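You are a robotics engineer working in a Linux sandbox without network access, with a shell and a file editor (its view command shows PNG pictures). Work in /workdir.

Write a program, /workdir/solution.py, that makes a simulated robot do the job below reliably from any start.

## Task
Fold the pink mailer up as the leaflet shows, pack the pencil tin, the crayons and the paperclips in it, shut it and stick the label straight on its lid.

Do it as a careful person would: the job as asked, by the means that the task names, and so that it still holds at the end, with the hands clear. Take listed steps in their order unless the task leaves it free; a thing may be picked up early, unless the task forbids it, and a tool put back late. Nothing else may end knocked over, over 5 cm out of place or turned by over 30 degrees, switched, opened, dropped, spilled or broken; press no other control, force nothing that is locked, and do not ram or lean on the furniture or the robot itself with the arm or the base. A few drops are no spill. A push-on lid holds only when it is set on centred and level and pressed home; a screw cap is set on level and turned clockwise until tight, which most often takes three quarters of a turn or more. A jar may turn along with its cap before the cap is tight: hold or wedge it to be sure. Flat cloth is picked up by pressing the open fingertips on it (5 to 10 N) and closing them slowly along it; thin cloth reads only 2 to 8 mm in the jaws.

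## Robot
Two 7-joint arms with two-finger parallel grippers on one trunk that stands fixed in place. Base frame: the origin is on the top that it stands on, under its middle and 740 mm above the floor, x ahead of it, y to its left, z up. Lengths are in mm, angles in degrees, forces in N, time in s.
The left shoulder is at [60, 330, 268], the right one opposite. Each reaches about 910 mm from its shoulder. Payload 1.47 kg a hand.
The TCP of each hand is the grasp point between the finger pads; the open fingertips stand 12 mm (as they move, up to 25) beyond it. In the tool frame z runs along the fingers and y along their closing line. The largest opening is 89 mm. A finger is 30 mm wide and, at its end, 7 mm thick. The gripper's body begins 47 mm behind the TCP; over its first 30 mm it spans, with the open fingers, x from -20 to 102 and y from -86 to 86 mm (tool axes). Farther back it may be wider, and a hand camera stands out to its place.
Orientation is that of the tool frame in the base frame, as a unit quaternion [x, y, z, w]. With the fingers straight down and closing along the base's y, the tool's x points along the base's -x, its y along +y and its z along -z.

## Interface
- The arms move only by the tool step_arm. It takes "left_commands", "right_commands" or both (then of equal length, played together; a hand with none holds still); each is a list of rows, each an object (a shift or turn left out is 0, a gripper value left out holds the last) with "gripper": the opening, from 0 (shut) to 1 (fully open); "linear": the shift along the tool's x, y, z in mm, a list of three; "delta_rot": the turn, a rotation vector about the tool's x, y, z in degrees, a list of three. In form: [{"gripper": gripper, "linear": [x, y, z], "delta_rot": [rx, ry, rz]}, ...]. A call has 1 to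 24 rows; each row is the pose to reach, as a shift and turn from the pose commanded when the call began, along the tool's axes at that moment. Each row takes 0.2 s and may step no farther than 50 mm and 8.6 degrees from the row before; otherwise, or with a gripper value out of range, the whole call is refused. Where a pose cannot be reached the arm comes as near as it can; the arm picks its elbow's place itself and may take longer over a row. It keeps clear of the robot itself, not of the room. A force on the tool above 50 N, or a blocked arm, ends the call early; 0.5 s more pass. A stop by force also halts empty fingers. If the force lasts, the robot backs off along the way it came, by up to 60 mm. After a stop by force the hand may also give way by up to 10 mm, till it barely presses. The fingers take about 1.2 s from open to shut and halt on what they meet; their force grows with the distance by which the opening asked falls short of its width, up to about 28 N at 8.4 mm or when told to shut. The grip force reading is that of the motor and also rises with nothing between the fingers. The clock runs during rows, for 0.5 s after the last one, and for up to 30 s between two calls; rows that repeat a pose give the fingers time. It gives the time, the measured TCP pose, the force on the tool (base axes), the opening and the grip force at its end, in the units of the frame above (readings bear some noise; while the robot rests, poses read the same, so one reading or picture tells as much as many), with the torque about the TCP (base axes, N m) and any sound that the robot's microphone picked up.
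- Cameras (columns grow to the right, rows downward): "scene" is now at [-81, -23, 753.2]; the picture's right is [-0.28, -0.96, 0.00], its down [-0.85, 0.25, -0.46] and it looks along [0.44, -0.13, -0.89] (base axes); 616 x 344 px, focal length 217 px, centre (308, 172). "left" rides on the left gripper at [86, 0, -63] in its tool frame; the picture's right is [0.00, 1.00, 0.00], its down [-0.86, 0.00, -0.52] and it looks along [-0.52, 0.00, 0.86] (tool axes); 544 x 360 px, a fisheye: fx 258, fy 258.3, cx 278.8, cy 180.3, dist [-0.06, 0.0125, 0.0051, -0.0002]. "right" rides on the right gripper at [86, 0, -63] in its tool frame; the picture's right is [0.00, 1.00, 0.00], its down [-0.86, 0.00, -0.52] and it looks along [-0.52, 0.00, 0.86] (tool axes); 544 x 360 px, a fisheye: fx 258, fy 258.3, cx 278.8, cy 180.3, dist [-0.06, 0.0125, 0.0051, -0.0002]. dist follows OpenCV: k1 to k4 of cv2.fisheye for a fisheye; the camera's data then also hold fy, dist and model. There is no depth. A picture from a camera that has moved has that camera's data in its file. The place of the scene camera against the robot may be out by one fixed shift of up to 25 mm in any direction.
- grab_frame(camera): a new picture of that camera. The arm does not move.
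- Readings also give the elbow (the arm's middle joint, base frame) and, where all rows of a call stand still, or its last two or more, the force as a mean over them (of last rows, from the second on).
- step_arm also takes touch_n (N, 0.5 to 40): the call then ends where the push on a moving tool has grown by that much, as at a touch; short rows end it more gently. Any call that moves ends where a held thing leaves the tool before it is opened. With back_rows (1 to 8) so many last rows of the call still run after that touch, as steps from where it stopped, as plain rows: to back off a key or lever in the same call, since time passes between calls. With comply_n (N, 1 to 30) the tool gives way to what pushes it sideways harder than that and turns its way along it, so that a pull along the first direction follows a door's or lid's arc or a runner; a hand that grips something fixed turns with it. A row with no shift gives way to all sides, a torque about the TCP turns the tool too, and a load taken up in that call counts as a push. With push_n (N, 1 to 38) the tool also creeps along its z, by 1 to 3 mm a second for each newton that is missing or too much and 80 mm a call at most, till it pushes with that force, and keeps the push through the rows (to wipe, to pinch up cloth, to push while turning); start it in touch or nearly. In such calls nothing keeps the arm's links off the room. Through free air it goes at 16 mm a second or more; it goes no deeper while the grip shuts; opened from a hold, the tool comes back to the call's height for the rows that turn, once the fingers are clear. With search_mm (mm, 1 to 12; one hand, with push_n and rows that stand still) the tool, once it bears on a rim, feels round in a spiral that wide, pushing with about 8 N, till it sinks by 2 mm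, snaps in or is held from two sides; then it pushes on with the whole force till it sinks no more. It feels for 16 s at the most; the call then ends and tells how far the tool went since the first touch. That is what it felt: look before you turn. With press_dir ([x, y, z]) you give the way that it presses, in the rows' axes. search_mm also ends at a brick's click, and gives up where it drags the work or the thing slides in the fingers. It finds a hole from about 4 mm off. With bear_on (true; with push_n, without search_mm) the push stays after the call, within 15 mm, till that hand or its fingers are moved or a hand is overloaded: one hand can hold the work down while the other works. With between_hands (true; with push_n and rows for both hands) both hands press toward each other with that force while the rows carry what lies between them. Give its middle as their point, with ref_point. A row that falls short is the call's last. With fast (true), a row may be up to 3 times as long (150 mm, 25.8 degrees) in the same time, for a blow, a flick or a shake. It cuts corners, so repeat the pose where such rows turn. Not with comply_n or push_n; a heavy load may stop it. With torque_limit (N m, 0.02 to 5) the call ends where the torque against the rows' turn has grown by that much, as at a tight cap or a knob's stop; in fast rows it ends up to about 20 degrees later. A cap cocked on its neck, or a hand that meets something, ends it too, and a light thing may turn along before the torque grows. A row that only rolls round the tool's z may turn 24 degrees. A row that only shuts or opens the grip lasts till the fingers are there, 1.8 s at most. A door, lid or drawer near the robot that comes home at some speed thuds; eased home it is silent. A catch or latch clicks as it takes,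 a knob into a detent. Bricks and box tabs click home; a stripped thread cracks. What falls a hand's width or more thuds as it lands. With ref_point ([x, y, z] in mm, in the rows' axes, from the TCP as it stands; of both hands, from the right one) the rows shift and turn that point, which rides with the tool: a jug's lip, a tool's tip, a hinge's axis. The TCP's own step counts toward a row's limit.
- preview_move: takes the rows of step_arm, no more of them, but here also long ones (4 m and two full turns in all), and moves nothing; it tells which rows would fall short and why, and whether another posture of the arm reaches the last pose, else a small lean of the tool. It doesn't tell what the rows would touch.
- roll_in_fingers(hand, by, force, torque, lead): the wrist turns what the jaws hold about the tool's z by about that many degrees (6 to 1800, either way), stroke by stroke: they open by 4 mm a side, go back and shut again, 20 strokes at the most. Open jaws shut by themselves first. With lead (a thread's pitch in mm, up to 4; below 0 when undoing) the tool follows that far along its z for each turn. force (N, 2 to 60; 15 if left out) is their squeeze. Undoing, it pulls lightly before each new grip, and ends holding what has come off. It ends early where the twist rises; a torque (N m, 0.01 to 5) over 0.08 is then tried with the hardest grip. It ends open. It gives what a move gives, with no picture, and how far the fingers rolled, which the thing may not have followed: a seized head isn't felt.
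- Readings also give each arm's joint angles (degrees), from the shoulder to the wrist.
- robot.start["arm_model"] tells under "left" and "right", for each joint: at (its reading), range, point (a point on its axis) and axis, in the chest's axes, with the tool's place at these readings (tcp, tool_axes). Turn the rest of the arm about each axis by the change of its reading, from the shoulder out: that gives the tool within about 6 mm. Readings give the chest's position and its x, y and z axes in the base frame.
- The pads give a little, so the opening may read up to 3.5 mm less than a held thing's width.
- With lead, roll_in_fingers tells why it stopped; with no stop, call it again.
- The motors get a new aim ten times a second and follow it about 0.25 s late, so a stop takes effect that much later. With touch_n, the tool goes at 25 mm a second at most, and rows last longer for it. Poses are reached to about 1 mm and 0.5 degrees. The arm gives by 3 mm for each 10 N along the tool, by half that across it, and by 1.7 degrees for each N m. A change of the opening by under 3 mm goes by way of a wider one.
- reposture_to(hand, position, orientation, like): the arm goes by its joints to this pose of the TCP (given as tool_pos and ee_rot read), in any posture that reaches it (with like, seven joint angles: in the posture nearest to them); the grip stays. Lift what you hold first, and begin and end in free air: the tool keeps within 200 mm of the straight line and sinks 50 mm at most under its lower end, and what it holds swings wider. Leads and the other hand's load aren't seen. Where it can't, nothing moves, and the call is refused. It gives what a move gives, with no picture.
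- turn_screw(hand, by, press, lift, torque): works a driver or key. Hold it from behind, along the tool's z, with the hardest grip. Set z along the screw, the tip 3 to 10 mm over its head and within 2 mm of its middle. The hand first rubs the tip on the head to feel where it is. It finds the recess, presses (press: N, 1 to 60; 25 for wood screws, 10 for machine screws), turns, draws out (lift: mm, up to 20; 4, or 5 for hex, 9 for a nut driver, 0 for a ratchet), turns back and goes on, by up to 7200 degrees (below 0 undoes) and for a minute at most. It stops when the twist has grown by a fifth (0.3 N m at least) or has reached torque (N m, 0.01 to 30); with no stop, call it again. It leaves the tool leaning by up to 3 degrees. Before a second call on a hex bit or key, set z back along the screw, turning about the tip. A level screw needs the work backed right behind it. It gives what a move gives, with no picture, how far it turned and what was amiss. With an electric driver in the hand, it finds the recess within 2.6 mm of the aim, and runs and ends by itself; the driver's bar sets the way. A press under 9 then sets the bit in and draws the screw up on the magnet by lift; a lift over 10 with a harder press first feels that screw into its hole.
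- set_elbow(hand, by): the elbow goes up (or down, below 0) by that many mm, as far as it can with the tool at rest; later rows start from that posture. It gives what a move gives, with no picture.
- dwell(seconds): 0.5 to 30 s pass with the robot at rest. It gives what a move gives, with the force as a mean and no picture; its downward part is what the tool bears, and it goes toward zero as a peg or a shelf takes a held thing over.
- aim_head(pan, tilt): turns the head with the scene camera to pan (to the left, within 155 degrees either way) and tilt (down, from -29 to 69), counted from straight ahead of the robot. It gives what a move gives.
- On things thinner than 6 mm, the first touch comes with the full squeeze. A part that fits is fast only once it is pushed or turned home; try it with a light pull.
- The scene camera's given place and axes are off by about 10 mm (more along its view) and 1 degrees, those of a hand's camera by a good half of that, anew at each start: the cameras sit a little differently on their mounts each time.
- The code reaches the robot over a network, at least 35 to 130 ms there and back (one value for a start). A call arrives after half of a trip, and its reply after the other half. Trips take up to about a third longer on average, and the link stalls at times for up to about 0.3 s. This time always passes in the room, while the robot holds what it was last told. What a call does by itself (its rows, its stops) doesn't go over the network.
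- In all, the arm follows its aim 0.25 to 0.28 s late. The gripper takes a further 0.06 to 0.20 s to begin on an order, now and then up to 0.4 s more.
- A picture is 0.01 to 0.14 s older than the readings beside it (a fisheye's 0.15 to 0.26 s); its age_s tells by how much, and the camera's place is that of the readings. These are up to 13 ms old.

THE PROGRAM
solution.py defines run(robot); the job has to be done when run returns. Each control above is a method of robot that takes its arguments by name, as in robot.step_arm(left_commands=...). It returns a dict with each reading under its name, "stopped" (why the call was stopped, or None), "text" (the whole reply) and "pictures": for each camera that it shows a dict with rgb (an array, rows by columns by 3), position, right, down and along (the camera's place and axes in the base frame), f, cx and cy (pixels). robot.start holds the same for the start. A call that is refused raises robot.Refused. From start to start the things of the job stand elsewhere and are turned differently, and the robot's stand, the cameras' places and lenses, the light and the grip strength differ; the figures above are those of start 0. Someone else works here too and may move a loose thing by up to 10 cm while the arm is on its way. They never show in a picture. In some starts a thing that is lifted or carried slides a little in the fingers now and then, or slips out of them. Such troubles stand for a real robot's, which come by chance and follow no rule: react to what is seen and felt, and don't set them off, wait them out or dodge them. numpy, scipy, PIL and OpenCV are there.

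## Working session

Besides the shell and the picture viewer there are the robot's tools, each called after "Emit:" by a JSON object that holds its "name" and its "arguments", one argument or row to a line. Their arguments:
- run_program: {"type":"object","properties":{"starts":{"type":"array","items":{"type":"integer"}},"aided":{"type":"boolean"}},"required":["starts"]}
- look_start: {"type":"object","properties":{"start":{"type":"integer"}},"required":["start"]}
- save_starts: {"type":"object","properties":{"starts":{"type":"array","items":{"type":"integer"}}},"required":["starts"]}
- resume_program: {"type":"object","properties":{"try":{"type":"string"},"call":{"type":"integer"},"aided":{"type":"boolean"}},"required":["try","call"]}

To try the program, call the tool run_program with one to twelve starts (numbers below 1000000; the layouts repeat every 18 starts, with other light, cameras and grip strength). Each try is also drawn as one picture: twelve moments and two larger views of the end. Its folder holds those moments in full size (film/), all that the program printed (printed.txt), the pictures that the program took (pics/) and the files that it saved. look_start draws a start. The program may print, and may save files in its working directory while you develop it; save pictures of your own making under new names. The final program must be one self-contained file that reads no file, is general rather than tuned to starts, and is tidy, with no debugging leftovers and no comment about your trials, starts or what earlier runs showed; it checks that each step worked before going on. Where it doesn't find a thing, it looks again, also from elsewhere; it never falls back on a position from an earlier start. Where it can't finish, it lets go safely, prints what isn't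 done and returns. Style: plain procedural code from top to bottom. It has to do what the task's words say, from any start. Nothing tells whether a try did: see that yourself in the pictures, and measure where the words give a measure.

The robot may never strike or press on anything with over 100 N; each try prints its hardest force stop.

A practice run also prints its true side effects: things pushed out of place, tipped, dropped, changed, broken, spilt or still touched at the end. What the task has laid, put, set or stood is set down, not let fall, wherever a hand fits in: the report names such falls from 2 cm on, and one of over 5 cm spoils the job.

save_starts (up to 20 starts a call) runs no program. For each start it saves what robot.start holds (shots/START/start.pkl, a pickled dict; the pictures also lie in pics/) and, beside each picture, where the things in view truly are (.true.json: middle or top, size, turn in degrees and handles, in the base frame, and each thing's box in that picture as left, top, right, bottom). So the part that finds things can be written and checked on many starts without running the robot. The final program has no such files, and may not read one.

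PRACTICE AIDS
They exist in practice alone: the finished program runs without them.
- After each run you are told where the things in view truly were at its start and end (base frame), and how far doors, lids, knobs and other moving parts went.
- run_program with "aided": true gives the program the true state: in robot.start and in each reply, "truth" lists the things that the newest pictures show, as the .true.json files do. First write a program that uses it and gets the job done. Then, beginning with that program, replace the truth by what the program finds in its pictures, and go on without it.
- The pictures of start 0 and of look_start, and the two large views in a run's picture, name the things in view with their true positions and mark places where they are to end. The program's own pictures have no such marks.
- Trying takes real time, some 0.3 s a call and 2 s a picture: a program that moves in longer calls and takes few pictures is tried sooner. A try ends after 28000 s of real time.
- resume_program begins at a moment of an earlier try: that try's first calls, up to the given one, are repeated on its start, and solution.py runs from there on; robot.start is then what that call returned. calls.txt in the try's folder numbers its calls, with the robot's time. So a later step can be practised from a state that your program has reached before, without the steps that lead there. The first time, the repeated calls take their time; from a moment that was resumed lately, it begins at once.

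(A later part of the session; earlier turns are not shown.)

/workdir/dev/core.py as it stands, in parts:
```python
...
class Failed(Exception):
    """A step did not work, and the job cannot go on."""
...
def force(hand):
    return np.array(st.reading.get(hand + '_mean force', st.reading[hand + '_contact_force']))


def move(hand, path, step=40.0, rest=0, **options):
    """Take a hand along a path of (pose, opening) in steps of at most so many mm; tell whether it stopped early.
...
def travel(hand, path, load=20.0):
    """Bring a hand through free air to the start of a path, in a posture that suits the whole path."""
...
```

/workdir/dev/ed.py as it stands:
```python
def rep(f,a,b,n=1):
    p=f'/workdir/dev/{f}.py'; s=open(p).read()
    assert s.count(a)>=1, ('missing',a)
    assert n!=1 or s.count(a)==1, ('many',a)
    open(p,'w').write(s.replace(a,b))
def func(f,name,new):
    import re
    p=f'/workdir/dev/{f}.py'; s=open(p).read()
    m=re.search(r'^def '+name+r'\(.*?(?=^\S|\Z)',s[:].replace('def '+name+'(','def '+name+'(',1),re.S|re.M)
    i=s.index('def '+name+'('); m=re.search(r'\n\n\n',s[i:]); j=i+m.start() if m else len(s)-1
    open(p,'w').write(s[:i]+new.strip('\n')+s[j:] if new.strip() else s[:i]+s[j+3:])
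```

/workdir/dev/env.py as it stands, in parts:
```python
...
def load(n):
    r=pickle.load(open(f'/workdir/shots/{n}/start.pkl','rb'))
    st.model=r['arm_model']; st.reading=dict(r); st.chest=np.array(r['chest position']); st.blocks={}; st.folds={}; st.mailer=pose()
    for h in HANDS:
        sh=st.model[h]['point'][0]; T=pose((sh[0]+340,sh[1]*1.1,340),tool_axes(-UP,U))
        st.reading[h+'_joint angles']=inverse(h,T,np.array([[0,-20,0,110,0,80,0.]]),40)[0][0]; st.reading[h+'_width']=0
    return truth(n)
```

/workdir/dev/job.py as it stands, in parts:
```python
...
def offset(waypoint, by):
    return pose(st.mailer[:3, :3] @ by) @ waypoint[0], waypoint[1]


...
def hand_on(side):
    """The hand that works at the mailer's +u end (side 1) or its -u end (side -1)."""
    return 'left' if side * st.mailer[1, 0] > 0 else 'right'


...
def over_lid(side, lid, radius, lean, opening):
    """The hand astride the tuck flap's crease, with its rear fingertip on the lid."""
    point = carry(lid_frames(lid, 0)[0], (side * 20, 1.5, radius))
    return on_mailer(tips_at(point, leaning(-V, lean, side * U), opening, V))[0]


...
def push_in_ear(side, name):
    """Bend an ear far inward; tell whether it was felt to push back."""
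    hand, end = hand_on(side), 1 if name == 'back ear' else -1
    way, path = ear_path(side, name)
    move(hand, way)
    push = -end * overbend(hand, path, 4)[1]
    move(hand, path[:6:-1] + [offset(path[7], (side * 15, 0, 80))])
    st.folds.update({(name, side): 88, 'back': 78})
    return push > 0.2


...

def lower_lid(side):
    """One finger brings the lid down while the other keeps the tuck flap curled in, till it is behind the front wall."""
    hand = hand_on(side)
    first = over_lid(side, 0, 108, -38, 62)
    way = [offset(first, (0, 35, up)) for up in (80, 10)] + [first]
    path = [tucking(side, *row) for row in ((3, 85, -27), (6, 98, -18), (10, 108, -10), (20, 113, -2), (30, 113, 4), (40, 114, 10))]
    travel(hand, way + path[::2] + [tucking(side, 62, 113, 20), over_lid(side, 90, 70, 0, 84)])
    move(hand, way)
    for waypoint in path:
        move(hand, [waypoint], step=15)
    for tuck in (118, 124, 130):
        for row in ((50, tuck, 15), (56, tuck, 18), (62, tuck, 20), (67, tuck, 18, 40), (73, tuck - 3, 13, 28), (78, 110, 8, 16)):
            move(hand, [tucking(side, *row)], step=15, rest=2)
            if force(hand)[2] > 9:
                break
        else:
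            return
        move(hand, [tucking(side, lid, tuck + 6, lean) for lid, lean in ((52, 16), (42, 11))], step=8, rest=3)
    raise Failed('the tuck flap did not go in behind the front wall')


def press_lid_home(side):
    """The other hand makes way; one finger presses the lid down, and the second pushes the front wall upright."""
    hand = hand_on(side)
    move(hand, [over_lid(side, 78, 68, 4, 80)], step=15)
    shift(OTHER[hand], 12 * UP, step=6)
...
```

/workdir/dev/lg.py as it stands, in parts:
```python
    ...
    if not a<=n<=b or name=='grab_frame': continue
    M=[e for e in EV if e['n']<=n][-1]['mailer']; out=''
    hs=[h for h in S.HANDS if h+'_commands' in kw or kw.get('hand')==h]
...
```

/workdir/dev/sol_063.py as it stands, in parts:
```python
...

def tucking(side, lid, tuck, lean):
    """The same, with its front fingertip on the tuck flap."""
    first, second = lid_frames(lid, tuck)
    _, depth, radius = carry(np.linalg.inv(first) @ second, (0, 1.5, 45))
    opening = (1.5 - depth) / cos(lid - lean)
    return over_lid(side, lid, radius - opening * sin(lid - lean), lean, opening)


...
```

Emit:
{"name": "resume_program", "arguments": {
  "try": "080_start130",
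  "call": 441,
  "aided": true
}}

```text
start 130: the program crashed; ended at 798 s after 3 calls; force stops 0; side effects: order box lid is still touched; picture: runs/082_start130/film.png
truly, at the start (base frame, mm): pink mailer middle [288.0, 190.0, 2.0], turned 61.0 degrees; pencil tin middle [89.0, -86.0, 8.0], turned 82.0 degrees; pink mailer inside top [285.0, 192.0, 3.0], turned 61.0 degrees; crayons middle [286.0, -124.0, 9.0], turned 153.0 degrees; paperclips middle [244.0, -291.0, 8.0], turned -160.0 degrees; pink mailer right inner wall middle [397.0, 389.0, 2.0], turned to 0.0 degrees (shut 90.0, open 0.0); pink mailer right wall top middle [378.0, 354.0, 2.0], turned to 0.0 degrees (shut 90.0, open 0.0); pink mailer left front ear middle [312.0, 25.0, 2.0], turned to -0.0 degrees (shut 90.0, open 0.0); pink mailer front wall middle [377.0, 142.0, 2.0], turned to 0.0 degrees (shut 90.0, open 0.0); pink mailer right outer wall middle [358.0, 318.0, 2.0], turned to -0.0 degrees (shut 90.0, open 0.0); pink mailer right front ear middle [441.0, 260.0, 2.0], turned to -0.0 degrees (shut 90.0, open 0.0); pink mailer right back ear middle [265.0, 356.0, 2.0], turned to 0.0 degrees (shut 90.0, open 0.0); pink mailer left outer wall middle [219.0, 62.0, 2.0], turned to -0.0 degrees (shut 90.0, open 0.0); pink mailer left wall top middle [199.0, 26.0, 2.0], turned to 0.0 degrees (shut 90.0, open 0.0); pink mailer left inner wall middle [180.0, -9.0, 2.0], turned to 0.0 degrees (shut 90.0, open 0.0); pink mailer right lid wing middle [171.0, 397.0, 2.0], turned to 0.0 degrees (shut 90.0, open 0.0)
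truly, at the end (base frame, mm): pink mailer middle [346.0, 42.0, 2.0], turned 95.0 degrees; label middle [146.0, 538.0, 75.0], turned 68.0 degrees; pink mailer right outer wall middle [337.0, 151.0, 39.0], turned to 89.7 degrees (shut 90.0, open 0.0); pink mailer tuck flap middle [421.0, 49.0, 70.0], turned to 74.3 degrees (shut 90.0, open 0.0); pink mailer lid middle [345.0, 42.0, 88.0], turned to 77.9 degrees (shut 90.0, open 0.0); pink mailer right lid wing middle [343.0, 135.0, 61.0], turned to 98.8 degrees (shut 90.0, open 0.0); pink mailer right wall top middle [338.0, 147.0, 77.0], turned to 83.1 degrees (shut 90.0, open 0.0); pink mailer front wall middle [410.0, 48.0, 39.0], turned to 91.0 degrees (shut 90.0, open 0.0); pink mailer left lid wing middle [358.0, -50.0, 61.0], turned to 98.2 degrees (shut 90.0, open 0.0); pink mailer left wall top middle [355.0, -62.0, 77.0], turned to 83.4 degrees (shut 90.0, open 0.0); pink mailer left inner wall middle [355.0, -59.0, 40.0], turned to 96.1 degrees (shut 90.0, open 0.0); pink mailer left outer wall middle [355.0, -66.0, 39.0], turned to 89.7 degrees (shut 90.0, open 0.0); pink mailer back wall middle [283.0, 37.0, 39.0], turned to 91.0 degrees (shut 90.0, open 0.0)
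truly, parts that move: pink mailer right inner wall turns from 90 (shut) to 0 (open) degrees: 0 at the start, 0 to 109.3 on the way, 96.3 at the end; pink mailer right wall top turns from 90 (shut) to 0 (open) degrees: 0 at the start, 0 to 99.4 on the way, 83.1 at the end; pink mailer left front ear turns from 90 (shut) to 0 (open) degrees: -0 at the start, -5.7 to 147.7 on the way, 89.6 at the end; pink mailer front wall turns from 90 (shut) to 0 (open) degrees: 0 at the start, 0 to 138.6 on the way, 91 at the end; pink mailer right outer wall turns from 90 (shut) to 0 (open) degrees: -0 at the start, -0.1 to 90.3 on the way, 89.7 at the end; pink mailer right front ear turns from 90 (shut) to 0 (open) degrees: -0 at the start, -5.7 to 149 on the way, 89.6 at the end; pink mailer right back ear turns from 90 (shut) to 0 (open) degrees: 0 at the start, -72.8 to 154.7 on the way, 89.6 at the end; pink mailer left outer wall turns from 90 (shut) to 0 (open) degrees: -0 at the start, -0.1 to 90.3 on the way, 89.7 at the end
{'stopped': None, 'time': 797.4, 'left_tool_pos': [374.7, 179.7, 35.1], 'left_ee_rot': [0.819, 0.032, 0.018, 0.573], 'left_contact_force': [0.0, -2.9, 10.5], 'left_mean force': [-0.16, -2.76, 11.18], 'left_still pressing with': 12, 'left_width': 0.1, 'left_grip_force': 22.7, 'right_tool_pos': [393.5, 35.3, 112.0], 'right_ee_rot': [0.731, -0.679, -0.049, 0.052], 'right_contact_force': [-1.5, -0.4, 1.0], 'right_mean force': [-1.05, -0.6, 1.36], 'right_width': 49.8, 'right_grip_force': 0.5}
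Traceback (most recent call last):
  File "solution.py", line 8, in run
    print({n[12:] or n:(t.get('now'),t['centre']) for n,t in T.items() if n.startswith('pink')})
                                     ~^^^^^^^^^^
KeyError: 'centre'
```

```bash
cd /workdir && cat dev/ser.py; cat dev/x6.py | cut -c1-300; ls
```

```text
import sys,pickle,numpy as np
sys.path.insert(0,'/workdir'); import solution as S
d='/workdir/runs/'+sys.argv[1]; L=pickle.load(open(d+'/log.pkl','rb')); a,b=int(sys.argv[2]),int(sys.argv[3])
for k in sys.argv[4:]:
    o=[];last=None
    for n,name,kw,r in L:
        if a<=n<=b and name!='grab_frame':
            for t in r.get('truth',[]):
                if S.SH.get(t['name'].replace('pink mailer ',''))==k and t['now']!=last: o.append(f"{r['time']:.0f}:{t['now']}"); last=t['now']
    print(k,' '.join(o))

def fold_mailer():
    turn_blank(); raise Failed('test')
_sv=survey
def survey(*a):
    r=_sv(*a); P('   true',TR['pink mailer']['centre'],TR['pink mailer']['yaw']); return r
b
dev
f
o
pics
runs
shots
solution.py
start0
```

```bash
cd /workdir && cat > /tmp/e.py <<'EOF'
import sys; sys.path.insert(0,'/workdir/dev')
from ed import *
func('job','tucking','''
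def tucking(side, lid, tuck, lean):
    """The same, with its front fingertip on the tuck flap. The opening never changes, so that the fingers do not pinch the crease."""
    opening = 53
    reach = (opening * cos(lid - lean) - 1.5 + 1.5 * cos(tuck)) / sin(tuck)
    return over_lid(side, lid, 125 + 1.5 * sin(tuck) + reach * cos(tuck) - opening * sin(lid - lean), lean, opening)
''')
rep('job','''    move(hand, way)
    for waypoint in path:
        move(hand, [waypoint], step=15)
''','''    move(hand, way)
    move(hand, path, step=4, rest=2)
''')
rep('job','(67, tuck, 18, 40), (73, tuck - 3, 13, 28), (78, 110, 8, 16))','(67, tuck, 18), (73, tuck - 3, 13), (78, 110, 8))')
EOF
python /tmp/e.py
cat > dev/mkres.py <<'EOF'
"""python dev/mkres.py run n 'body' -> dev/xr.py (resume with the saved state of hook n)"""
import sys,pickle
EV,ST=pickle.load(open('/workdir/runs/'+sys.argv[1]+'/ev.pkl','rb'))
open('/workdir/dev/xr.py','w').write('\nRESUME=%r\ndef resumed():\n    %s\n'%(ST[int(sys.argv[2])],sys.argv[3]))
EOF
python dev/mkres.py 081_start130 413 'side=1; hold_ridge(side); leave_front_wall(-side); lower_lid(-side); press_lid_home(-side)'; ./b core see job dbg xr; sed -n 410,416p runs/081_start130/calls.txt
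```

```text
06:58:02
410 745.8 s dwell
411 745.9 s grab_frame
412 746.0 s grab_frame
413 746.1 s grab_frame
414 750.0 s reposture_to
415 751.2 s step_arm
416 753.4 s step_arm
```

Emit:
{"name": "resume_program", "arguments": {
  "try": "081_start130",
  "call": 413,
  "aided": true
}}

```text
start 130: the program ran to its end; ended at 792 s after 29 calls; force stops 0; side effects: none; picture: runs/083_start130/film.png
truly, at the start (base frame, mm): pink mailer middle [288.0, 190.0, 2.0], turned 61.0 degrees; pencil tin middle [89.0, -86.0, 8.0], turned 82.0 degrees; pink mailer inside top [285.0, 192.0, 3.0], turned 61.0 degrees; crayons middle [286.0, -124.0, 9.0], turned 153.0 degrees; paperclips middle [244.0, -291.0, 8.0], turned -160.0 degrees; pink mailer right inner wall middle [397.0, 389.0, 2.0], turned to 0.0 degrees (shut 90.0, open 0.0); pink mailer right wall top middle [378.0, 354.0, 2.0], turned to 0.0 degrees (shut 90.0, open 0.0); pink mailer left front ear middle [312.0, 25.0, 2.0], turned to -0.0 degrees (shut 90.0, open 0.0); pink mailer front wall middle [377.0, 142.0, 2.0], turned to 0.0 degrees (shut 90.0, open 0.0); pink mailer right outer wall middle [358.0, 318.0, 2.0], turned to -0.0 degrees (shut 90.0, open 0.0); pink mailer right front ear middle [441.0, 260.0, 2.0], turned to -0.0 degrees (shut 90.0, open 0.0); pink mailer right back ear middle [265.0, 356.0, 2.0], turned to 0.0 degrees (shut 90.0, open 0.0); pink mailer left outer wall middle [219.0, 62.0, 2.0], turned to -0.0 degrees (shut 90.0, open 0.0); pink mailer left wall top middle [199.0, 26.0, 2.0], turned to 0.0 degrees (shut 90.0, open 0.0); pink mailer left inner wall middle [180.0, -9.0, 2.0], turned to 0.0 degrees (shut 90.0, open 0.0); pink mailer right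 lid wing middle [171.0, 397.0, 2.0], turned to 0.0 degrees (shut 90.0, open 0.0)
truly, at the end (base frame, mm): pink mailer middle [357.0, 49.0, 2.0], turned 94.0 degrees; pink mailer inside top [353.0, 49.0, 3.0], turned 94.0 degrees; label middle [146.0, 538.0, 75.0], turned 68.0 degrees; pink mailer lid middle [357.0, 49.0, 75.0], turned to 90.1 degrees (shut 90.0, open 0.0); pink mailer tuck flap middle [419.0, 53.0, 40.0], turned to 89.6 degrees (shut 90.0, open 0.0); pink mailer front wall middle [422.0, 54.0, 39.0], turned to 89.3 degrees (shut 90.0, open 0.0); pink mailer right wall top middle [350.0, 154.0, 77.0], turned to 89.0 degrees (shut 90.0, open 0.0); pink mailer left wall top middle [365.0, -56.0, 77.0], turned to 88.6 degrees (shut 90.0, open 0.0); pink mailer left lid wing middle [363.0, -43.0, 47.0], turned to 99.5 degrees (shut 90.0, open 0.0); pink mailer right outer wall middle [350.0, 157.0, 39.0], turned to 89.6 degrees (shut 90.0, open 0.0); pink mailer right front ear middle [385.0, 157.0, 38.0], turned to 89.6 degrees (shut 90.0, open 0.0); pink mailer left front ear middle [400.0, -53.0, 38.0], turned to 89.6 degrees (shut 90.0, open 0.0); pink mailer left inner wall middle [364.0, -52.0, 40.0], turned to 90.9 degrees (shut 90.0, open 0.0); pink mailer right inner wall middle [350.0, 150.0, 40.0], turned to 90.5 degrees (shut 90.0, open 0.0); pink mailer right lid wing middle [350.0, 141.0, 47.0], turned to 99.1 degrees (shut 90.0, open 0.0); pink mailer left outer wall middle [365.0, -59.0, 39.0], turned to 89.6 degrees (shut 90.0, open 0.0)
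truly, parts that move: pink mailer right inner wall turns from 90 (shut) to 0 (open) degrees: 0 at the start, 0 to 108.3 on the way, 90.5 at the end; pink mailer right wall top turns from 90 (shut) to 0 (open) degrees: 0 at the start, 0 to 99.4 on the way, 89 at the end; pink mailer left front ear turns from 90 (shut) to 0 (open) degrees: -0 at the start, -6.1 to 148.6 on the way, 89.6 at the end; pink mailer front wall turns from 90 (shut) to 0 (open) degrees: 0 at the start, 0 to 138.9 on the way, 89.3 at the end; pink mailer right outer wall turns from 90 (shut) to 0 (open) degrees: -0 at the start, -0.1 to 90.3 on the way, 89.6 at the end; pink mailer right front ear turns from 90 (shut) to 0 (open) degrees: -0 at the start, -6.1 to 150.1 on the way, 89.6 at the end; pink mailer right back ear turns from 90 (shut) to 0 (open) degrees: 0 at the start, -71.5 to 155.6 on the way, 89.6 at the end; pink mailer left outer wall turns from 90 (shut) to 0 (open) degrees: -0 at the start, -0.2 to 90.3 on the way, 89.6 at the end
```

```bash
cd /workdir && sed -i "s/M=\[e for e in EV if e\['n'\]<=n\]\[-1\]/M=([EV[0]]+[e for e in EV if e['n']<=n])[-1]/" dev/lg.py; cat runs/083_start130/out.txt; python dev/lg.py 083_start130 9 29
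```

```text
  #16 STOP stopped in row 3 (right hand): the held thing left the tool; the commanded pose is now the measured one
  #18 STOP stopped in row 3 (right hand): the held thing left the tool; the commanded pose is now the measured one
  #19 STOP stopped in row 2 (right hand): the held thing left the tool; the commanded pose is now the measured one
#21 781s lower_lid -1 d(-3,-1,0.3) F90 B91 L73 T111 -fe90 -be90 -o90 -t89 -i91 -w100 +fe90 +be90 +o90 +t89 +i90 +w99 L[2.7,1.2,11.7] R[-1.2,2.2,3.8]
#29 792s press_lid_home -1 d(-3,-1,0.2) L90 T90 
end 792 real 67 cpu 1
9 repo 761 R tip[-19.3,76.2,283.5] w62 F[0.2,0.3,0.1]  B86  
10 step 762 R tip[-20.5,41.3,205.5] w62 F[0.7,0.1,-0.5]  T66 L4  
11 step 768 R tip[-19.8,-7.6,144.0] w53 F[-1.5,-0.1,5.1]  T113 L31  
12 step 769 R tip[-19.7,-13.2,135.9] w53 F[-0.5,-0.8,5.2]  L37  
13 step 771 R tip[-19.6,-20.0,121.6] w54 F[-0.5,-3.5,6.1]  L47  
14 step 772 R tip[-19.7,-23.4,112.7] w54 F[-0.4,-3.7,6.2]  L53  
15 step 773 R tip[-19.6,-25.9,104.3] w54 F[0.8,-4.3,5.5]  L59  
16 step 774 R tip[-19.7,-28.0,101.0] w57 F[-0.2,-4.5,6.5]  T110 L62 stopped in row 3 (right hand): the held  
17 step 776 R tip[-19.7,-27.0,98.9] w54 F[-1.1,-3.7,6.0]  T114 L64  
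18 step 777 R tip[-19.7,-30.0,96.1] w57 F[0.4,-3.5,4.0]  T106 L67 stopped in row 3 (right hand): the held  
19 step 778 R tip[-20.0,-27.8,98.4] w66 F[-1.7,3.2,2.4]  L62 stopped in row 2 (right hand): the held  
20 step 779 R tip[-19.9,-27.1,95.2] w56 F[-1.9,1.7,5.7]  T114 L67  
21 step 781 R tip[-19.9,-30.6,91.4] w55 F[-1.2,2.2,3.8]  L73 T111  
22 step 782 R tip[-19.8,-43.2,90.0] w80 F[0.7,0.6,0.3]  T99 L78  
23 step 784 L tip[102.3,-28.8,89.0] w0 F[0.7,-0.1,-0.4]    
24 step 785 L tip[182.3,-28.4,120.3] w0 F[-0.4,0.1,0.5]    
25 step 786 R tip[-19.9,-46.5,69.5] w85 F[0.9,-1.2,2.5]  T93 L87 B91  
26 step 789 R tip[-20.1,-35.3,69.6] w66 F[0.0,-0.1,0.2]  L90 T90  
27 step 790 R tip[-20.8,-42.1,68.6] w80 F[0.0,0.0,-0.2]    
28 step 792 R tip[-19.7,-41.2,93.1] w80 F[-0.5,0.2,-0.7]    
29 step 792 R tip[-20.5,-41.4,127.7] w80 F[-0.3,0.6,-0.4]    
```

```bash
cd /workdir && cat > /tmp/e.py <<'EOF'
import sys; sys.path.insert(0,'/workdir/dev')
from ed import *
func('job','tucking','''
def tucking(side, lid, tuck, lean, opening):
    """The same, with its front fingertip on the tuck flap."""
    reach = (opening * cos(lid - lean) - 1.5 + 1.5 * cos(tuck)) / sin(tuck)
    return over_lid(side, lid, 125 + 1.5 * sin(tuck) + reach * cos(tuck) - opening * sin(lid - lean), lean, opening)
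''')
func('job','lower_lid','''
def lower_lid(side):
    """One finger brings the lid down while the other keeps the tuck flap curled in, till it is behind the front wall.

    Once the flap is curled, the fingers only ever widen, so that they do not pinch its crease.
    """
    hand = hand_on(side)
    first = over_lid(side, 0, 108, -38, 62)
    way = [offset(first, (0, 35, up)) for up in (80, 10)] + [first]
    curl = [tucking(side, *row, 46) for row in ((3, 85, -27), (6, 98, -18), (10, 108, -10), (20, 112, -2), (40, 113, 10))]
    travel(hand, way + curl[::2] + [tucking(side, 62, 118, 20, 58), over_lid(side, 90, 70, 0, 84)])
    move(hand, way)
    move(hand, curl, step=4, rest=2)
    for tuck in (118, 124, 130):
        for row in ((50, tuck, 15, 50), (56, tuck, 18, 54), (62, tuck, 20, 58), (67, tuck, 15, 62)):
            move(hand, [tucking(side, *row)], step=15, rest=2)
            if force(hand)[2] > 10:
                break
        else:
            move(hand, [tucking(side, 73, tuck - 3, 8, 66)], rest=2)
            move(hand, [tucking(side, 78, 110, 2, 70)], rest=2)
            return
        move(hand, [tucking(side, lid, tuck, lean, 66) for lid, lean in ((52, 10), (42, 3))], step=8, rest=3)
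    raise Failed('the tuck flap did not go in behind the front wall')
''')
rep('job','(20, 112, -2), (40, 113, 10))]','(20, 112, -2), (30, 113, 4), (40, 113, 10))]')
rep('job','''    curl = [tucking(side, *row, 46) for row in (''','''    curl = [tucking(side, *row, 46)
            for row in (''')
EOF
python /tmp/e.py; ./b core see job dbg xr
```

```text
07:16:18
```

Emit:
{"name": "resume_program", "arguments": {
  "try": "081_start130",
  "call": 413,
  "aided": true
}}

```text
start 130: the program ran to its end; ended at 789 s after 26 calls; force stops 0; side effects: none; picture: runs/084_start130/film.png
truly, at the start (base frame, mm): pink mailer middle [288.0, 190.0, 2.0], turned 61.0 degrees; pencil tin middle [89.0, -86.0, 8.0], turned 82.0 degrees; pink mailer inside top [285.0, 192.0, 3.0], turned 61.0 degrees; crayons middle [286.0, -124.0, 9.0], turned 153.0 degrees; paperclips middle [244.0, -291.0, 8.0], turned -160.0 degrees; pink mailer right inner wall middle [397.0, 389.0, 2.0], turned to 0.0 degrees (shut 90.0, open 0.0); pink mailer right wall top middle [378.0, 354.0, 2.0], turned to 0.0 degrees (shut 90.0, open 0.0); pink mailer left front ear middle [312.0, 25.0, 2.0], turned to -0.0 degrees (shut 90.0, open 0.0); pink mailer front wall middle [377.0, 142.0, 2.0], turned to 0.0 degrees (shut 90.0, open 0.0); pink mailer right outer wall middle [358.0, 318.0, 2.0], turned to -0.0 degrees (shut 90.0, open 0.0); pink mailer right front ear middle [441.0, 260.0, 2.0], turned to -0.0 degrees (shut 90.0, open 0.0); pink mailer right back ear middle [265.0, 356.0, 2.0], turned to 0.0 degrees (shut 90.0, open 0.0); pink mailer left outer wall middle [219.0, 62.0, 2.0], turned to -0.0 degrees (shut 90.0, open 0.0); pink mailer left wall top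 middle [199.0, 26.0, 2.0], turned to 0.0 degrees (shut 90.0, open 0.0); pink mailer left inner wall middle [180.0, -9.0, 2.0], turned to 0.0 degrees (shut 90.0, open 0.0); pink mailer right lid wing middle [171.0, 397.0, 2.0], turned to 0.0 degrees (shut 90.0, open 0.0)
truly, at the end (base frame, mm): pink mailer middle [355.0, 49.0, 2.0], turned 94.0 degrees; pencil tin middle [361.0, 59.0, 28.0], turned 95.0 degrees; pink mailer inside top [351.0, 49.0, 3.0], turned 94.0 degrees; crayons middle [349.0, 79.0, 12.0], turned -175.0 degrees; paperclips middle [361.0, 20.0, 11.0], turned -176.0 degrees; label middle [146.0, 538.0, 75.0], turned 68.0 degrees; pink mailer lid middle [355.0, 49.0, 75.0], turned to 90.6 degrees (shut 90.0, open 0.0); pink mailer tuck flap middle [417.0, 54.0, 39.0], turned to 89.1 degrees (shut 90.0, open 0.0); pink mailer front wall middle [420.0, 54.0, 39.0], turned to 89.3 degrees (shut 90.0, open 0.0); pink mailer left wall top middle [363.0, -56.0, 77.0], turned to 88.4 degrees (shut 90.0, open 0.0); pink mailer right wall top middle [348.0, 154.0, 77.0], turned to 89.0 degrees (shut 90.0, open 0.0); pink mailer left lid wing middle [361.0, -43.0, 47.0], turned to 99.4 degrees (shut 90.0, open 0.0); pink mailer left front ear middle [398.0, -53.0, 38.0], turned to 89.6 degrees (shut 90.0, open 0.0); pink mailer right outer wall middle [347.0, 157.0, 39.0], turned to 89.6 degrees (shut 90.0, open 0.0); pink mailer left inner wall middle [363.0, -52.0, 40.0], turned to 91.0 degrees (shut 90.0, open 0.0); pink mailer right inner wall middle [348.0, 150.0, 40.0], turned to 90.4 degrees (shut 90.0, open 0.0)
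truly, parts that move: pink mailer right inner wall turns from 90 (shut) to 0 (open) degrees: 0 at the start, 0 to 90.5 on the way, 90.4 at the end; pink mailer right wall top turns from 90 (shut) to 0 (open) degrees: 0 at the start, 0 to 89 on the way, 89 at the end; pink mailer left front ear turns from 90 (shut) to 0 (open) degrees: -0 at the start, -0 to 89.6 on the way, 89.6 at the end; pink mailer front wall turns from 90 (shut) to 0 (open) degrees: 0 at the start, 0 to 89.6 on the way, 89.3 at the end; pink mailer right outer wall turns from 90 (shut) to 0 (open) degrees: -0 at the start, -0 to 90 on the way, 89.6 at the end; pink mailer right front ear turns from 90 (shut) to 0 (open) degrees: -0 at the start, -0 to -0 on the way, -0 at the end; pink mailer right back ear turns from 90 (shut) to 0 (open) degrees: 0 at the start, 0 to 89.7 on the way, 89.7 at the end; pink mailer left outer wall turns from 90 (shut) to 0 (open) degrees: -0 at the start, -0 to 89.6 on the way, 89.6 at the end
```

```bash
cd /workdir && cat runs/084_start130/out.txt; python dev/lg.py 084_start130 9 29
```

```text
#18 778s lower_lid -1 d(-2,-0,-0.1) F90 B91 L71 T108 -o90 -t88 -i91 -w100 +be90 +o90 +t89 +i90 +w99 L[1.0,0.5,11.2] R[-2.4,1.8,7.1]
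#26 789s press_lid_home -1 d(-3,1,0.4) L91 T89 
end 789 real 58 cpu 1
9 repo 761 R tip[-20.5,75.7,283.9] w62 F[0.3,0.2,0.1]  L-0 B86  
10 step 762 R tip[-20.1,42.1,205.5] w62 F[0.7,0.8,0.0]  T66 L4  
11 step 768 R tip[-20.1,-10.0,147.0] w46 F[-0.4,0.2,2.6]  T112 L33  
12 step 769 R tip[-20.0,-15.0,141.8] w47 F[-1.9,-0.3,3.9]  L37  
13 step 771 R tip[-19.7,-20.5,123.3] w51 F[-0.2,-2.6,5.1]  T114 L47  
14 step 772 R tip[-20.3,-23.0,111.2] w55 F[0.2,-3.1,2.8]  L54  
15 step 773 R tip[-20.3,-23.4,101.5] w59 F[-0.6,-3.4,5.3]  L59  
16 step 774 R tip[-20.0,-21.5,95.6] w64 F[-0.5,-2.9,6.0]  L63  
17 step 776 R tip[-19.9,-23.9,93.7] w61 F[-0.9,-1.6,6.2]  L69  
18 step 778 R tip[-19.6,-21.3,90.9] w72 F[-2.4,1.8,7.1]  L71 T108  
19 step 779 R tip[-18.9,-41.2,89.5] w80 F[-2.2,2.2,1.7]  T102 L75  
20 step 780 L tip[103.3,-28.9,89.2] w0 F[0.5,-0.6,0.2]    
21 step 782 L tip[183.3,-28.9,119.1] w0 F[-0.2,-1.0,-0.8]  B91  
22 step 783 R tip[-19.5,-45.2,68.0] w84 F[0.5,-0.8,3.0]  T92 L88  
23 step 786 R tip[-20.0,-33.8,69.0] w66 F[0.1,-0.0,-0.1]  L91 T89  
24 step 787 R tip[-20.0,-40.3,68.0] w80 F[-0.1,-0.1,-0.1]    
25 step 788 R tip[-20.4,-41.4,92.8] w80 F[-0.3,0.3,0.5]    
26 step 789 R tip[-21.9,-41.4,127.5] w80 F[1.4,-0.3,-0.5]    
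```

```bash
cd /workdir && cat > /tmp/e.py <<'EOF'
import sys; sys.path.insert(0,'/workdir/dev')
from ed import *
rep('job','''            move(hand, [tucking(side, 73, tuck - 3, 8, 66)], rest=2)
            move(hand, [tucking(side, 78, 110, 2, 70)], rest=2)
''','''            move(hand, [tucking(side, 74, tuck - 4, 6, 68)], rest=2)
''')
EOF
python /tmp/e.py; python dev/mkres.py 081_start130 413 'side=1; hold_ridge(side); leave_front_wall(-side); st.mailer=st.mailer@pose(-5*V); lower_lid(-side); press_lid_home(-side)';  ./b core see job dbg xr
```

```text
07:18:09
```

Emit:
{"name": "resume_program", "arguments": {
  "try": "081_start130",
  "call": 413,
  "aided": true
}}

```text
start 130: the program ran to its end; ended at 788 s after 25 calls; force stops 0; side effects: none; picture: runs/085_start130/film.png
truly, at the start (base frame, mm): pink mailer middle [288.0, 190.0, 2.0], turned 61.0 degrees; pencil tin middle [89.0, -86.0, 8.0], turned 82.0 degrees; pink mailer inside top [285.0, 192.0, 3.0], turned 61.0 degrees; crayons middle [286.0, -124.0, 9.0], turned 153.0 degrees; paperclips middle [244.0, -291.0, 8.0], turned -160.0 degrees; pink mailer right inner wall middle [397.0, 389.0, 2.0], turned to 0.0 degrees (shut 90.0, open 0.0); pink mailer right wall top middle [378.0, 354.0, 2.0], turned to 0.0 degrees (shut 90.0, open 0.0); pink mailer left front ear middle [312.0, 25.0, 2.0], turned to -0.0 degrees (shut 90.0, open 0.0); pink mailer front wall middle [377.0, 142.0, 2.0], turned to 0.0 degrees (shut 90.0, open 0.0); pink mailer right outer wall middle [358.0, 318.0, 2.0], turned to -0.0 degrees (shut 90.0, open 0.0); pink mailer right front ear middle [441.0, 260.0, 2.0], turned to -0.0 degrees (shut 90.0, open 0.0); pink mailer right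 back ear middle [265.0, 356.0, 2.0], turned to 0.0 degrees (shut 90.0, open 0.0); pink mailer left outer wall middle [219.0, 62.0, 2.0], turned to -0.0 degrees (shut 90.0, open 0.0); pink mailer left wall top middle [199.0, 26.0, 2.0], turned to 0.0 degrees (shut 90.0, open 0.0); pink mailer left inner wall middle [180.0, -9.0, 2.0], turned to 0.0 degrees (shut 90.0, open 0.0); pink mailer right lid wing middle [171.0, 397.0, 2.0], turned to 0.0 degrees (shut 90.0, open 0.0)
truly, at the end (base frame, mm): pink mailer middle [358.0, 49.0, 2.0], turned 95.0 degrees; pencil tin middle [364.0, 60.0, 28.0], turned 95.0 degrees; pink mailer inside top [354.0, 49.0, 3.0], turned 95.0 degrees; crayons middle [351.0, 80.0, 12.0], turned -175.0 degrees; paperclips middle [364.0, 20.0, 11.0], turned -175.0 degrees; label middle [146.0, 538.0, 75.0], turned 68.0 degrees; pink mailer lid middle [358.0, 49.0, 76.0], turned to 89.0 degrees (shut 90.0, open 0.0); pink mailer tuck flap middle [420.0, 54.0, 42.0], turned to 90.7 degrees (shut 90.0, open 0.0); pink mailer front wall middle [423.0, 55.0, 39.0], turned to 89.3 degrees (shut 90.0, open 0.0); pink mailer left wall top middle [367.0, -55.0, 77.0], turned to 88.5 degrees (shut 90.0, open 0.0); pink mailer right wall top middle [350.0, 154.0, 77.0], turned to 89.0 degrees (shut 90.0, open 0.0); pink mailer left lid wing middle [366.0, -43.0, 49.0], turned to 99.5 degrees (shut 90.0, open 0.0); pink mailer right outer wall middle [350.0, 158.0, 39.0], turned to 89.6 degrees (shut 90.0, open 0.0); pink mailer left front ear middle [402.0, -53.0, 38.0], turned to 89.6 degrees (shut 90.0, open 0.0); pink mailer left inner wall middle [366.0, -52.0, 40.0], turned to 91.0 degrees (shut 90.0, open 0.0); pink mailer right inner wall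 middle [350.0, 151.0, 40.0], turned to 90.4 degrees (shut 90.0, open 0.0)
truly, parts that move: pink mailer right inner wall turns from 90 (shut) to 0 (open) degrees: 0 at the start, 0 to 90.5 on the way, 90.4 at the end; pink mailer right wall top turns from 90 (shut) to 0 (open) degrees: 0 at the start, 0 to 89 on the way, 89 at the end; pink mailer left front ear turns from 90 (shut) to 0 (open) degrees: -0 at the start, -0 to 89.6 on the way, 89.6 at the end; pink mailer front wall turns from 90 (shut) to 0 (open) degrees: 0 at the start, 0 to 89.7 on the way, 89.3 at the end; pink mailer right outer wall turns from 90 (shut) to 0 (open) degrees: -0 at the start, -0 to 89.8 on the way, 89.6 at the end; pink mailer right front ear turns from 90 (shut) to 0 (open) degrees: -0 at the start, -0 to -0 on the way, -0 at the end; pink mailer right back ear turns from 90 (shut) to 0 (open) degrees: 0 at the start, 0 to 89.6 on the way, 89.6 at the end; pink mailer left outer wall turns from 90 (shut) to 0 (open) degrees: -0 at the start, -0 to 89.6 on the way, 89.6 at the end
```

```bash
cd /workdir && cat runs/085_start130/out.txt | cut -c1-100; python dev/lg.py 085_start130 11 40; python dev/mkres.py 081_start130 413 'side=1; hold_ridge(side); leave_front_wall(-side); st.mailer=st.mailer@pose(4*V); lower_lid(-side); press_lid_home(-side)';  ./b core see job dbg xr
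```

```text
#17 776s lower_lid -1 d(-2,5,-0.1) F90 B91 L71 T103 -o90 -t88 -i91 -w100 +be90 +o90 +t89 +i90 +w99 L
#25 788s press_lid_home -1 d(-3,2,0.8) L89 T91 
end 788 real 55 cpu 1
11 step 768 R tip[-20.4,-11.2,148.1] w47 F[-0.1,-0.2,4.5]  T104 L36  
12 step 770 R tip[-20.4,-15.3,143.0] w47 F[0.2,-0.8,4.6]  L39  
13 step 771 R tip[-20.2,-20.4,123.5] w51 F[-0.9,-2.2,4.6]  T108 L49  
14 step 772 R tip[-20.3,-22.7,112.1] w55 F[0.0,-2.0,4.1]  L55  
15 step 774 R tip[-20.1,-23.5,101.3] w59 F[-0.5,-2.8,4.6]  L60  
16 step 775 R tip[-20.7,-22.7,95.2] w64 F[-0.6,-2.8,5.1]  T106 L66  
17 step 776 R tip[-19.7,-21.3,91.2] w69 F[-0.0,-0.2,3.5]  L71 T103  
18 step 777 R tip[-19.9,-41.1,91.9] w80 F[-0.2,0.7,1.6]  L74  
19 step 778 L tip[102.4,-23.9,89.8] w0 F[-0.6,-0.1,0.0]  T102  
20 step 780 L tip[185.1,-23.7,119.9] w0 F[-1.2,0.8,-0.2]  B91  
21 step 781 R tip[-20.3,-46.3,70.2] w85 F[0.8,-0.7,3.4]  T93 L87  
22 step 784 R tip[-19.9,-33.5,69.9] w66 F[0.0,0.1,-0.1]  L89 T91  
23 step 786 R tip[-20.6,-40.8,68.3] w80 F[-0.2,0.3,-0.1]    
24 step 787 R tip[-20.1,-40.5,92.7] w80 F[-0.1,-0.8,0.1]    
25 step 788 R tip[-20.5,-40.1,129.9] w80 F[0.6,-0.7,0.2]    
07:19:45
```

Emit:
{"name": "resume_program", "arguments": {
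  "try": "081_start130",
  "call": 413,
  "aided": true
}}

```text
start 130: the program ran to its end; ended at 788 s after 26 calls; force stops 0; side effects: none; picture: runs/086_start130/film.png
truly, at the start (base frame, mm): pink mailer middle [288.0, 190.0, 2.0], turned 61.0 degrees; pencil tin middle [89.0, -86.0, 8.0], turned 82.0 degrees; pink mailer inside top [285.0, 192.0, 3.0], turned 61.0 degrees; crayons middle [286.0, -124.0, 9.0], turned 153.0 degrees; paperclips middle [244.0, -291.0, 8.0], turned -160.0 degrees; pink mailer right inner wall middle [397.0, 389.0, 2.0], turned to 0.0 degrees (shut 90.0, open 0.0); pink mailer right wall top middle [378.0, 354.0, 2.0], turned to 0.0 degrees (shut 90.0, open 0.0); pink mailer left front ear middle [312.0, 25.0, 2.0], turned to -0.0 degrees (shut 90.0, open 0.0); pink mailer front wall middle [377.0, 142.0, 2.0], turned to 0.0 degrees (shut 90.0, open 0.0); pink mailer right outer wall middle [358.0, 318.0, 2.0], turned to -0.0 degrees (shut 90.0, open 0.0); pink mailer right front ear middle [441.0, 260.0, 2.0], turned to -0.0 degrees (shut 90.0, open 0.0); pink mailer right back ear middle [265.0, 356.0, 2.0], turned to 0.0 degrees (shut 90.0, open 0.0); pink mailer left outer wall middle [219.0, 62.0, 2.0], turned to -0.0 degrees (shut 90.0, open 0.0); pink mailer left wall top middle [199.0, 26.0, 2.0], turned to 0.0 degrees (shut 90.0, open 0.0); pink mailer left inner wall middle [180.0, -9.0, 2.0], turned to 0.0 degrees (shut 90.0, open 0.0); pink mailer right lid wing middle [171.0, 397.0, 2.0], turned to 0.0 degrees (shut 90.0, open 0.0)
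truly, at the end (base frame, mm): pink mailer middle [352.0, 50.0, 2.0], turned 94.0 degrees; pencil tin middle [358.0, 60.0, 28.0], turned 94.0 degrees; pink mailer inside top [348.0, 49.0, 3.0], turned 94.0 degrees; crayons middle [346.0, 80.0, 12.0], turned -176.0 degrees; paperclips middle [358.0, 20.0, 11.0], turned -176.0 degrees; label middle [146.0, 538.0, 75.0], turned 68.0 degrees; pink mailer lid middle [352.0, 50.0, 75.0], turned to 90.1 degrees (shut 90.0, open 0.0); pink mailer tuck flap middle [414.0, 54.0, 40.0], turned to 89.6 degrees (shut 90.0, open 0.0); pink mailer front wall middle [417.0, 54.0, 39.0], turned to 89.3 degrees (shut 90.0, open 0.0); pink mailer left wall top middle [359.0, -55.0, 77.0], turned to 88.3 degrees (shut 90.0, open 0.0); pink mailer right wall top middle [346.0, 155.0, 77.0], turned to 89.0 degrees (shut 90.0, open 0.0); pink mailer left lid wing middle [358.0, -42.0, 47.0], turned to 99.4 degrees (shut 90.0, open 0.0); pink mailer left front ear middle [395.0, -53.0, 38.0], turned to 89.6 degrees (shut 90.0, open 0.0); pink mailer right outer wall middle [345.0, 158.0, 39.0], turned to 89.6 degrees (shut 90.0, open 0.0); pink mailer left inner wall middle [359.0, -51.0, 40.0], turned to 91.1 degrees (shut 90.0, open 0.0); pink mailer right inner wall middle [346.0, 151.0, 40.0], turned to 90.4 degrees (shut 90.0, open 0.0)
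truly, parts that move: pink mailer right inner wall turns from 90 (shut) to 0 (open) degrees: 0 at the start, 0 to 90.5 on the way, 90.4 at the end; pink mailer right wall top turns from 90 (shut) to 0 (open) degrees: 0 at the start, 0 to 89 on the way, 89 at the end; pink mailer left front ear turns from 90 (shut) to 0 (open) degrees: -0 at the start, -0 to 89.6 on the way, 89.6 at the end; pink mailer front wall turns from 90 (shut) to 0 (open) degrees: 0 at the start, 0 to 89.7 on the way, 89.3 at the end; pink mailer right outer wall turns from 90 (shut) to 0 (open) degrees: -0 at the start, -0 to 89.8 on the way, 89.6 at the end; pink mailer right front ear turns from 90 (shut) to 0 (open) degrees: -0 at the start, -0 to -0 on the way, -0 at the end; pink mailer right back ear turns from 90 (shut) to 0 (open) degrees: 0 at the start, 0 to 89.6 on the way, 89.6 at the end; pink mailer left outer wall turns from 90 (shut) to 0 (open) degrees: -0 at the start, -0 to 89.6 on the way, 89.6 at the end
```

```bash
cd /workdir && cat runs/086_start130/out.txt | cut -c1-100; python dev/lg.py 086_start130 11 40
```

```text
#18 777s lower_lid -1 d(-2,-4,-0.1) F90 B91 L64 T114 -o90 -t88 -i91 -w100 +be90 +o90 +t89 +i90 +w99 
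#26 788s press_lid_home -1 d(-2,-0,0.0) L90 T90 
end 788 real 61 cpu 1
11 step 763 R tip[-20.7,41.1,205.5] w62 F[0.4,-0.7,0.6]  T62  
12 step 769 R tip[-19.9,-10.8,147.6] w47 F[0.3,-1.4,4.5]  T114 L31  
13 step 770 R tip[-19.7,-14.9,142.8] w48 F[-0.5,-1.1,5.3]  L35  
14 step 771 R tip[-19.5,-22.4,125.6] w52 F[-0.8,-5.4,8.5]  L45  
15 step 773 R tip[-20.6,-21.5,112.7] w67 F[-0.4,-1.4,3.1]    
16 step 774 R tip[-20.4,-25.5,103.2] w61 F[-1.3,-5.4,8.6]  L57  
17 step 776 R tip[-19.7,-20.3,97.2] w71 F[0.6,-1.3,4.5]    
18 step 777 R tip[-19.9,-22.1,94.7] w71 F[-2.0,-2.2,10.0]  L64  
19 step 778 R tip[-19.4,-39.5,90.8] w81 F[-0.1,3.3,2.2]  T103 L73  
20 step 780 L tip[102.8,-32.9,90.1] w0 F[-0.1,0.4,0.0]    
21 step 781 L tip[184.7,-33.4,120.3] w0 F[0.1,-0.4,0.0]    
22 step 782 R tip[-19.9,-45.3,69.9] w85 F[-0.3,0.8,2.6]  T93 L86  
23 step 785 R tip[-19.0,-34.1,69.7] w66 F[-0.7,-0.5,-0.2]  L90 T90  
24 step 786 R tip[-19.6,-41.0,68.2] w81 F[0.3,-0.1,0.1]    
25 step 788 R tip[-19.5,-40.7,93.5] w81 F[0.3,-0.1,0.1]    
26 step 788 R tip[-20.7,-40.6,129.2] w81 F[0.2,-0.6,0.1]    
```

```bash
cd /workdir && cat > /tmp/e.py <<'EOF'
import sys; sys.path.insert(0,'/workdir/dev')
from ed import *
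rep('job','''            if force(hand)[2] > 10:
                break
''','''            on_rim = force(hand) @ st.mailer[:3, :3] @ (0, 0.8, 1) > 9
            if on_rim:
                break
''')
rep('job','(118, 124, 130)','(118, 126, 132)')
EOF
python /tmp/e.py; python dev/mkres.py 081_start130 413 'side=1; hold_ridge(side); leave_front_wall(-side); st.mailer=st.mailer@pose(-9*V); lower_lid(-side); press_lid_home(-side)';  ./b core see job dbg xr
```

```text
07:21:33
```

Emit:
{"name": "resume_program", "arguments": {
  "try": "081_start130",
  "call": 413,
  "aided": true
}}

```text
start 130: the program ran to its end; ended at 795 s after 29 calls; force stops 0; side effects: none; picture: runs/087_start130/film.png
truly, at the start (base frame, mm): pink mailer middle [288.0, 190.0, 2.0], turned 61.0 degrees; pencil tin middle [89.0, -86.0, 8.0], turned 82.0 degrees; pink mailer inside top [285.0, 192.0, 3.0], turned 61.0 degrees; crayons middle [286.0, -124.0, 9.0], turned 153.0 degrees; paperclips middle [244.0, -291.0, 8.0], turned -160.0 degrees; pink mailer right inner wall middle [397.0, 389.0, 2.0], turned to 0.0 degrees (shut 90.0, open 0.0); pink mailer right wall top middle [378.0, 354.0, 2.0], turned to 0.0 degrees (shut 90.0, open 0.0); pink mailer left front ear middle [312.0, 25.0, 2.0], turned to -0.0 degrees (shut 90.0, open 0.0); pink mailer front wall middle [377.0, 142.0, 2.0], turned to 0.0 degrees (shut 90.0, open 0.0); pink mailer right outer wall middle [358.0, 318.0, 2.0], turned to -0.0 degrees (shut 90.0, open 0.0); pink mailer right front ear middle [441.0, 260.0, 2.0], turned to -0.0 degrees (shut 90.0, open 0.0); pink mailer right back ear middle [265.0, 356.0, 2.0], turned to 0.0 degrees (shut 90.0, open 0.0); pink mailer left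 outer wall middle [219.0, 62.0, 2.0], turned to -0.0 degrees (shut 90.0, open 0.0); pink mailer left wall top middle [199.0, 26.0, 2.0], turned to 0.0 degrees (shut 90.0, open 0.0); pink mailer left inner wall middle [180.0, -9.0, 2.0], turned to 0.0 degrees (shut 90.0, open 0.0); pink mailer right lid wing middle [171.0, 397.0, 2.0], turned to 0.0 degrees (shut 90.0, open 0.0)
truly, at the end (base frame, mm): pink mailer middle [362.0, 47.0, 2.0], turned 97.0 degrees; pencil tin middle [368.0, 58.0, 28.0], turned 97.0 degrees; pink mailer inside top [358.0, 47.0, 3.0], turned 97.0 degrees; crayons middle [354.0, 78.0, 12.0], turned -173.0 degrees; paperclips middle [370.0, 18.0, 11.0], turned -173.0 degrees; label middle [146.0, 538.0, 75.0], turned 68.0 degrees; pink mailer lid middle [362.0, 47.0, 76.0], turned to 89.6 degrees (shut 90.0, open 0.0); pink mailer tuck flap middle [423.0, 54.0, 41.0], turned to 90.0 degrees (shut 90.0, open 0.0); pink mailer front wall middle [427.0, 55.0, 39.0], turned to 87.6 degrees (shut 90.0, open 0.0); pink mailer left wall top middle [374.0, -57.0, 77.0], turned to 88.3 degrees (shut 90.0, open 0.0); pink mailer right wall top middle [350.0, 152.0, 77.0], turned to 89.0 degrees (shut 90.0, open 0.0); pink mailer left lid wing middle [373.0, -44.0, 48.0], turned to 99.4 degrees (shut 90.0, open 0.0); pink mailer right front ear middle [387.0, 156.0, 39.0], turned to 89.6 degrees (shut 90.0, open 0.0); pink mailer left front ear middle [411.0, -53.0, 39.0], turned to 89.6 degrees (shut 90.0, open 0.0); pink mailer right outer wall middle [350.0, 155.0, 39.0], turned to 89.6 degrees (shut 90.0, open 0.0); pink mailer left inner wall middle [374.0, -53.0, 40.0], turned to 91.2 degrees (shut 90.0, open 0.0)
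truly, parts that move: pink mailer right inner wall turns from 90 (shut) to 0 (open) degrees: 0 at the start, 0 to 90.5 on the way, 90.4 at the end; pink mailer right wall top turns from 90 (shut) to 0 (open) degrees: 0 at the start, 0 to 89 on the way, 89 at the end; pink mailer left front ear turns from 90 (shut) to 0 (open) degrees: -0 at the start, -0 to 89.6 on the way, 89.6 at the end; pink mailer front wall turns from 90 (shut) to 0 (open) degrees: 0 at the start, 0 to 89.7 on the way, 87.6 at the end; pink mailer right outer wall turns from 90 (shut) to 0 (open) degrees: -0 at the start, -0 to 90.3 on the way, 89.6 at the end; pink mailer right front ear turns from 90 (shut) to 0 (open) degrees: -0 at the start, -0 to 89.6 on the way, 89.6 at the end; pink mailer right back ear turns from 90 (shut) to 0 (open) degrees: 0 at the start, 0 to 90 on the way, 89.8 at the end; pink mailer left outer wall turns from 90 (shut) to 0 (open) degrees: -0 at the start, -0 to 89.6 on the way, 89.6 at the end
```

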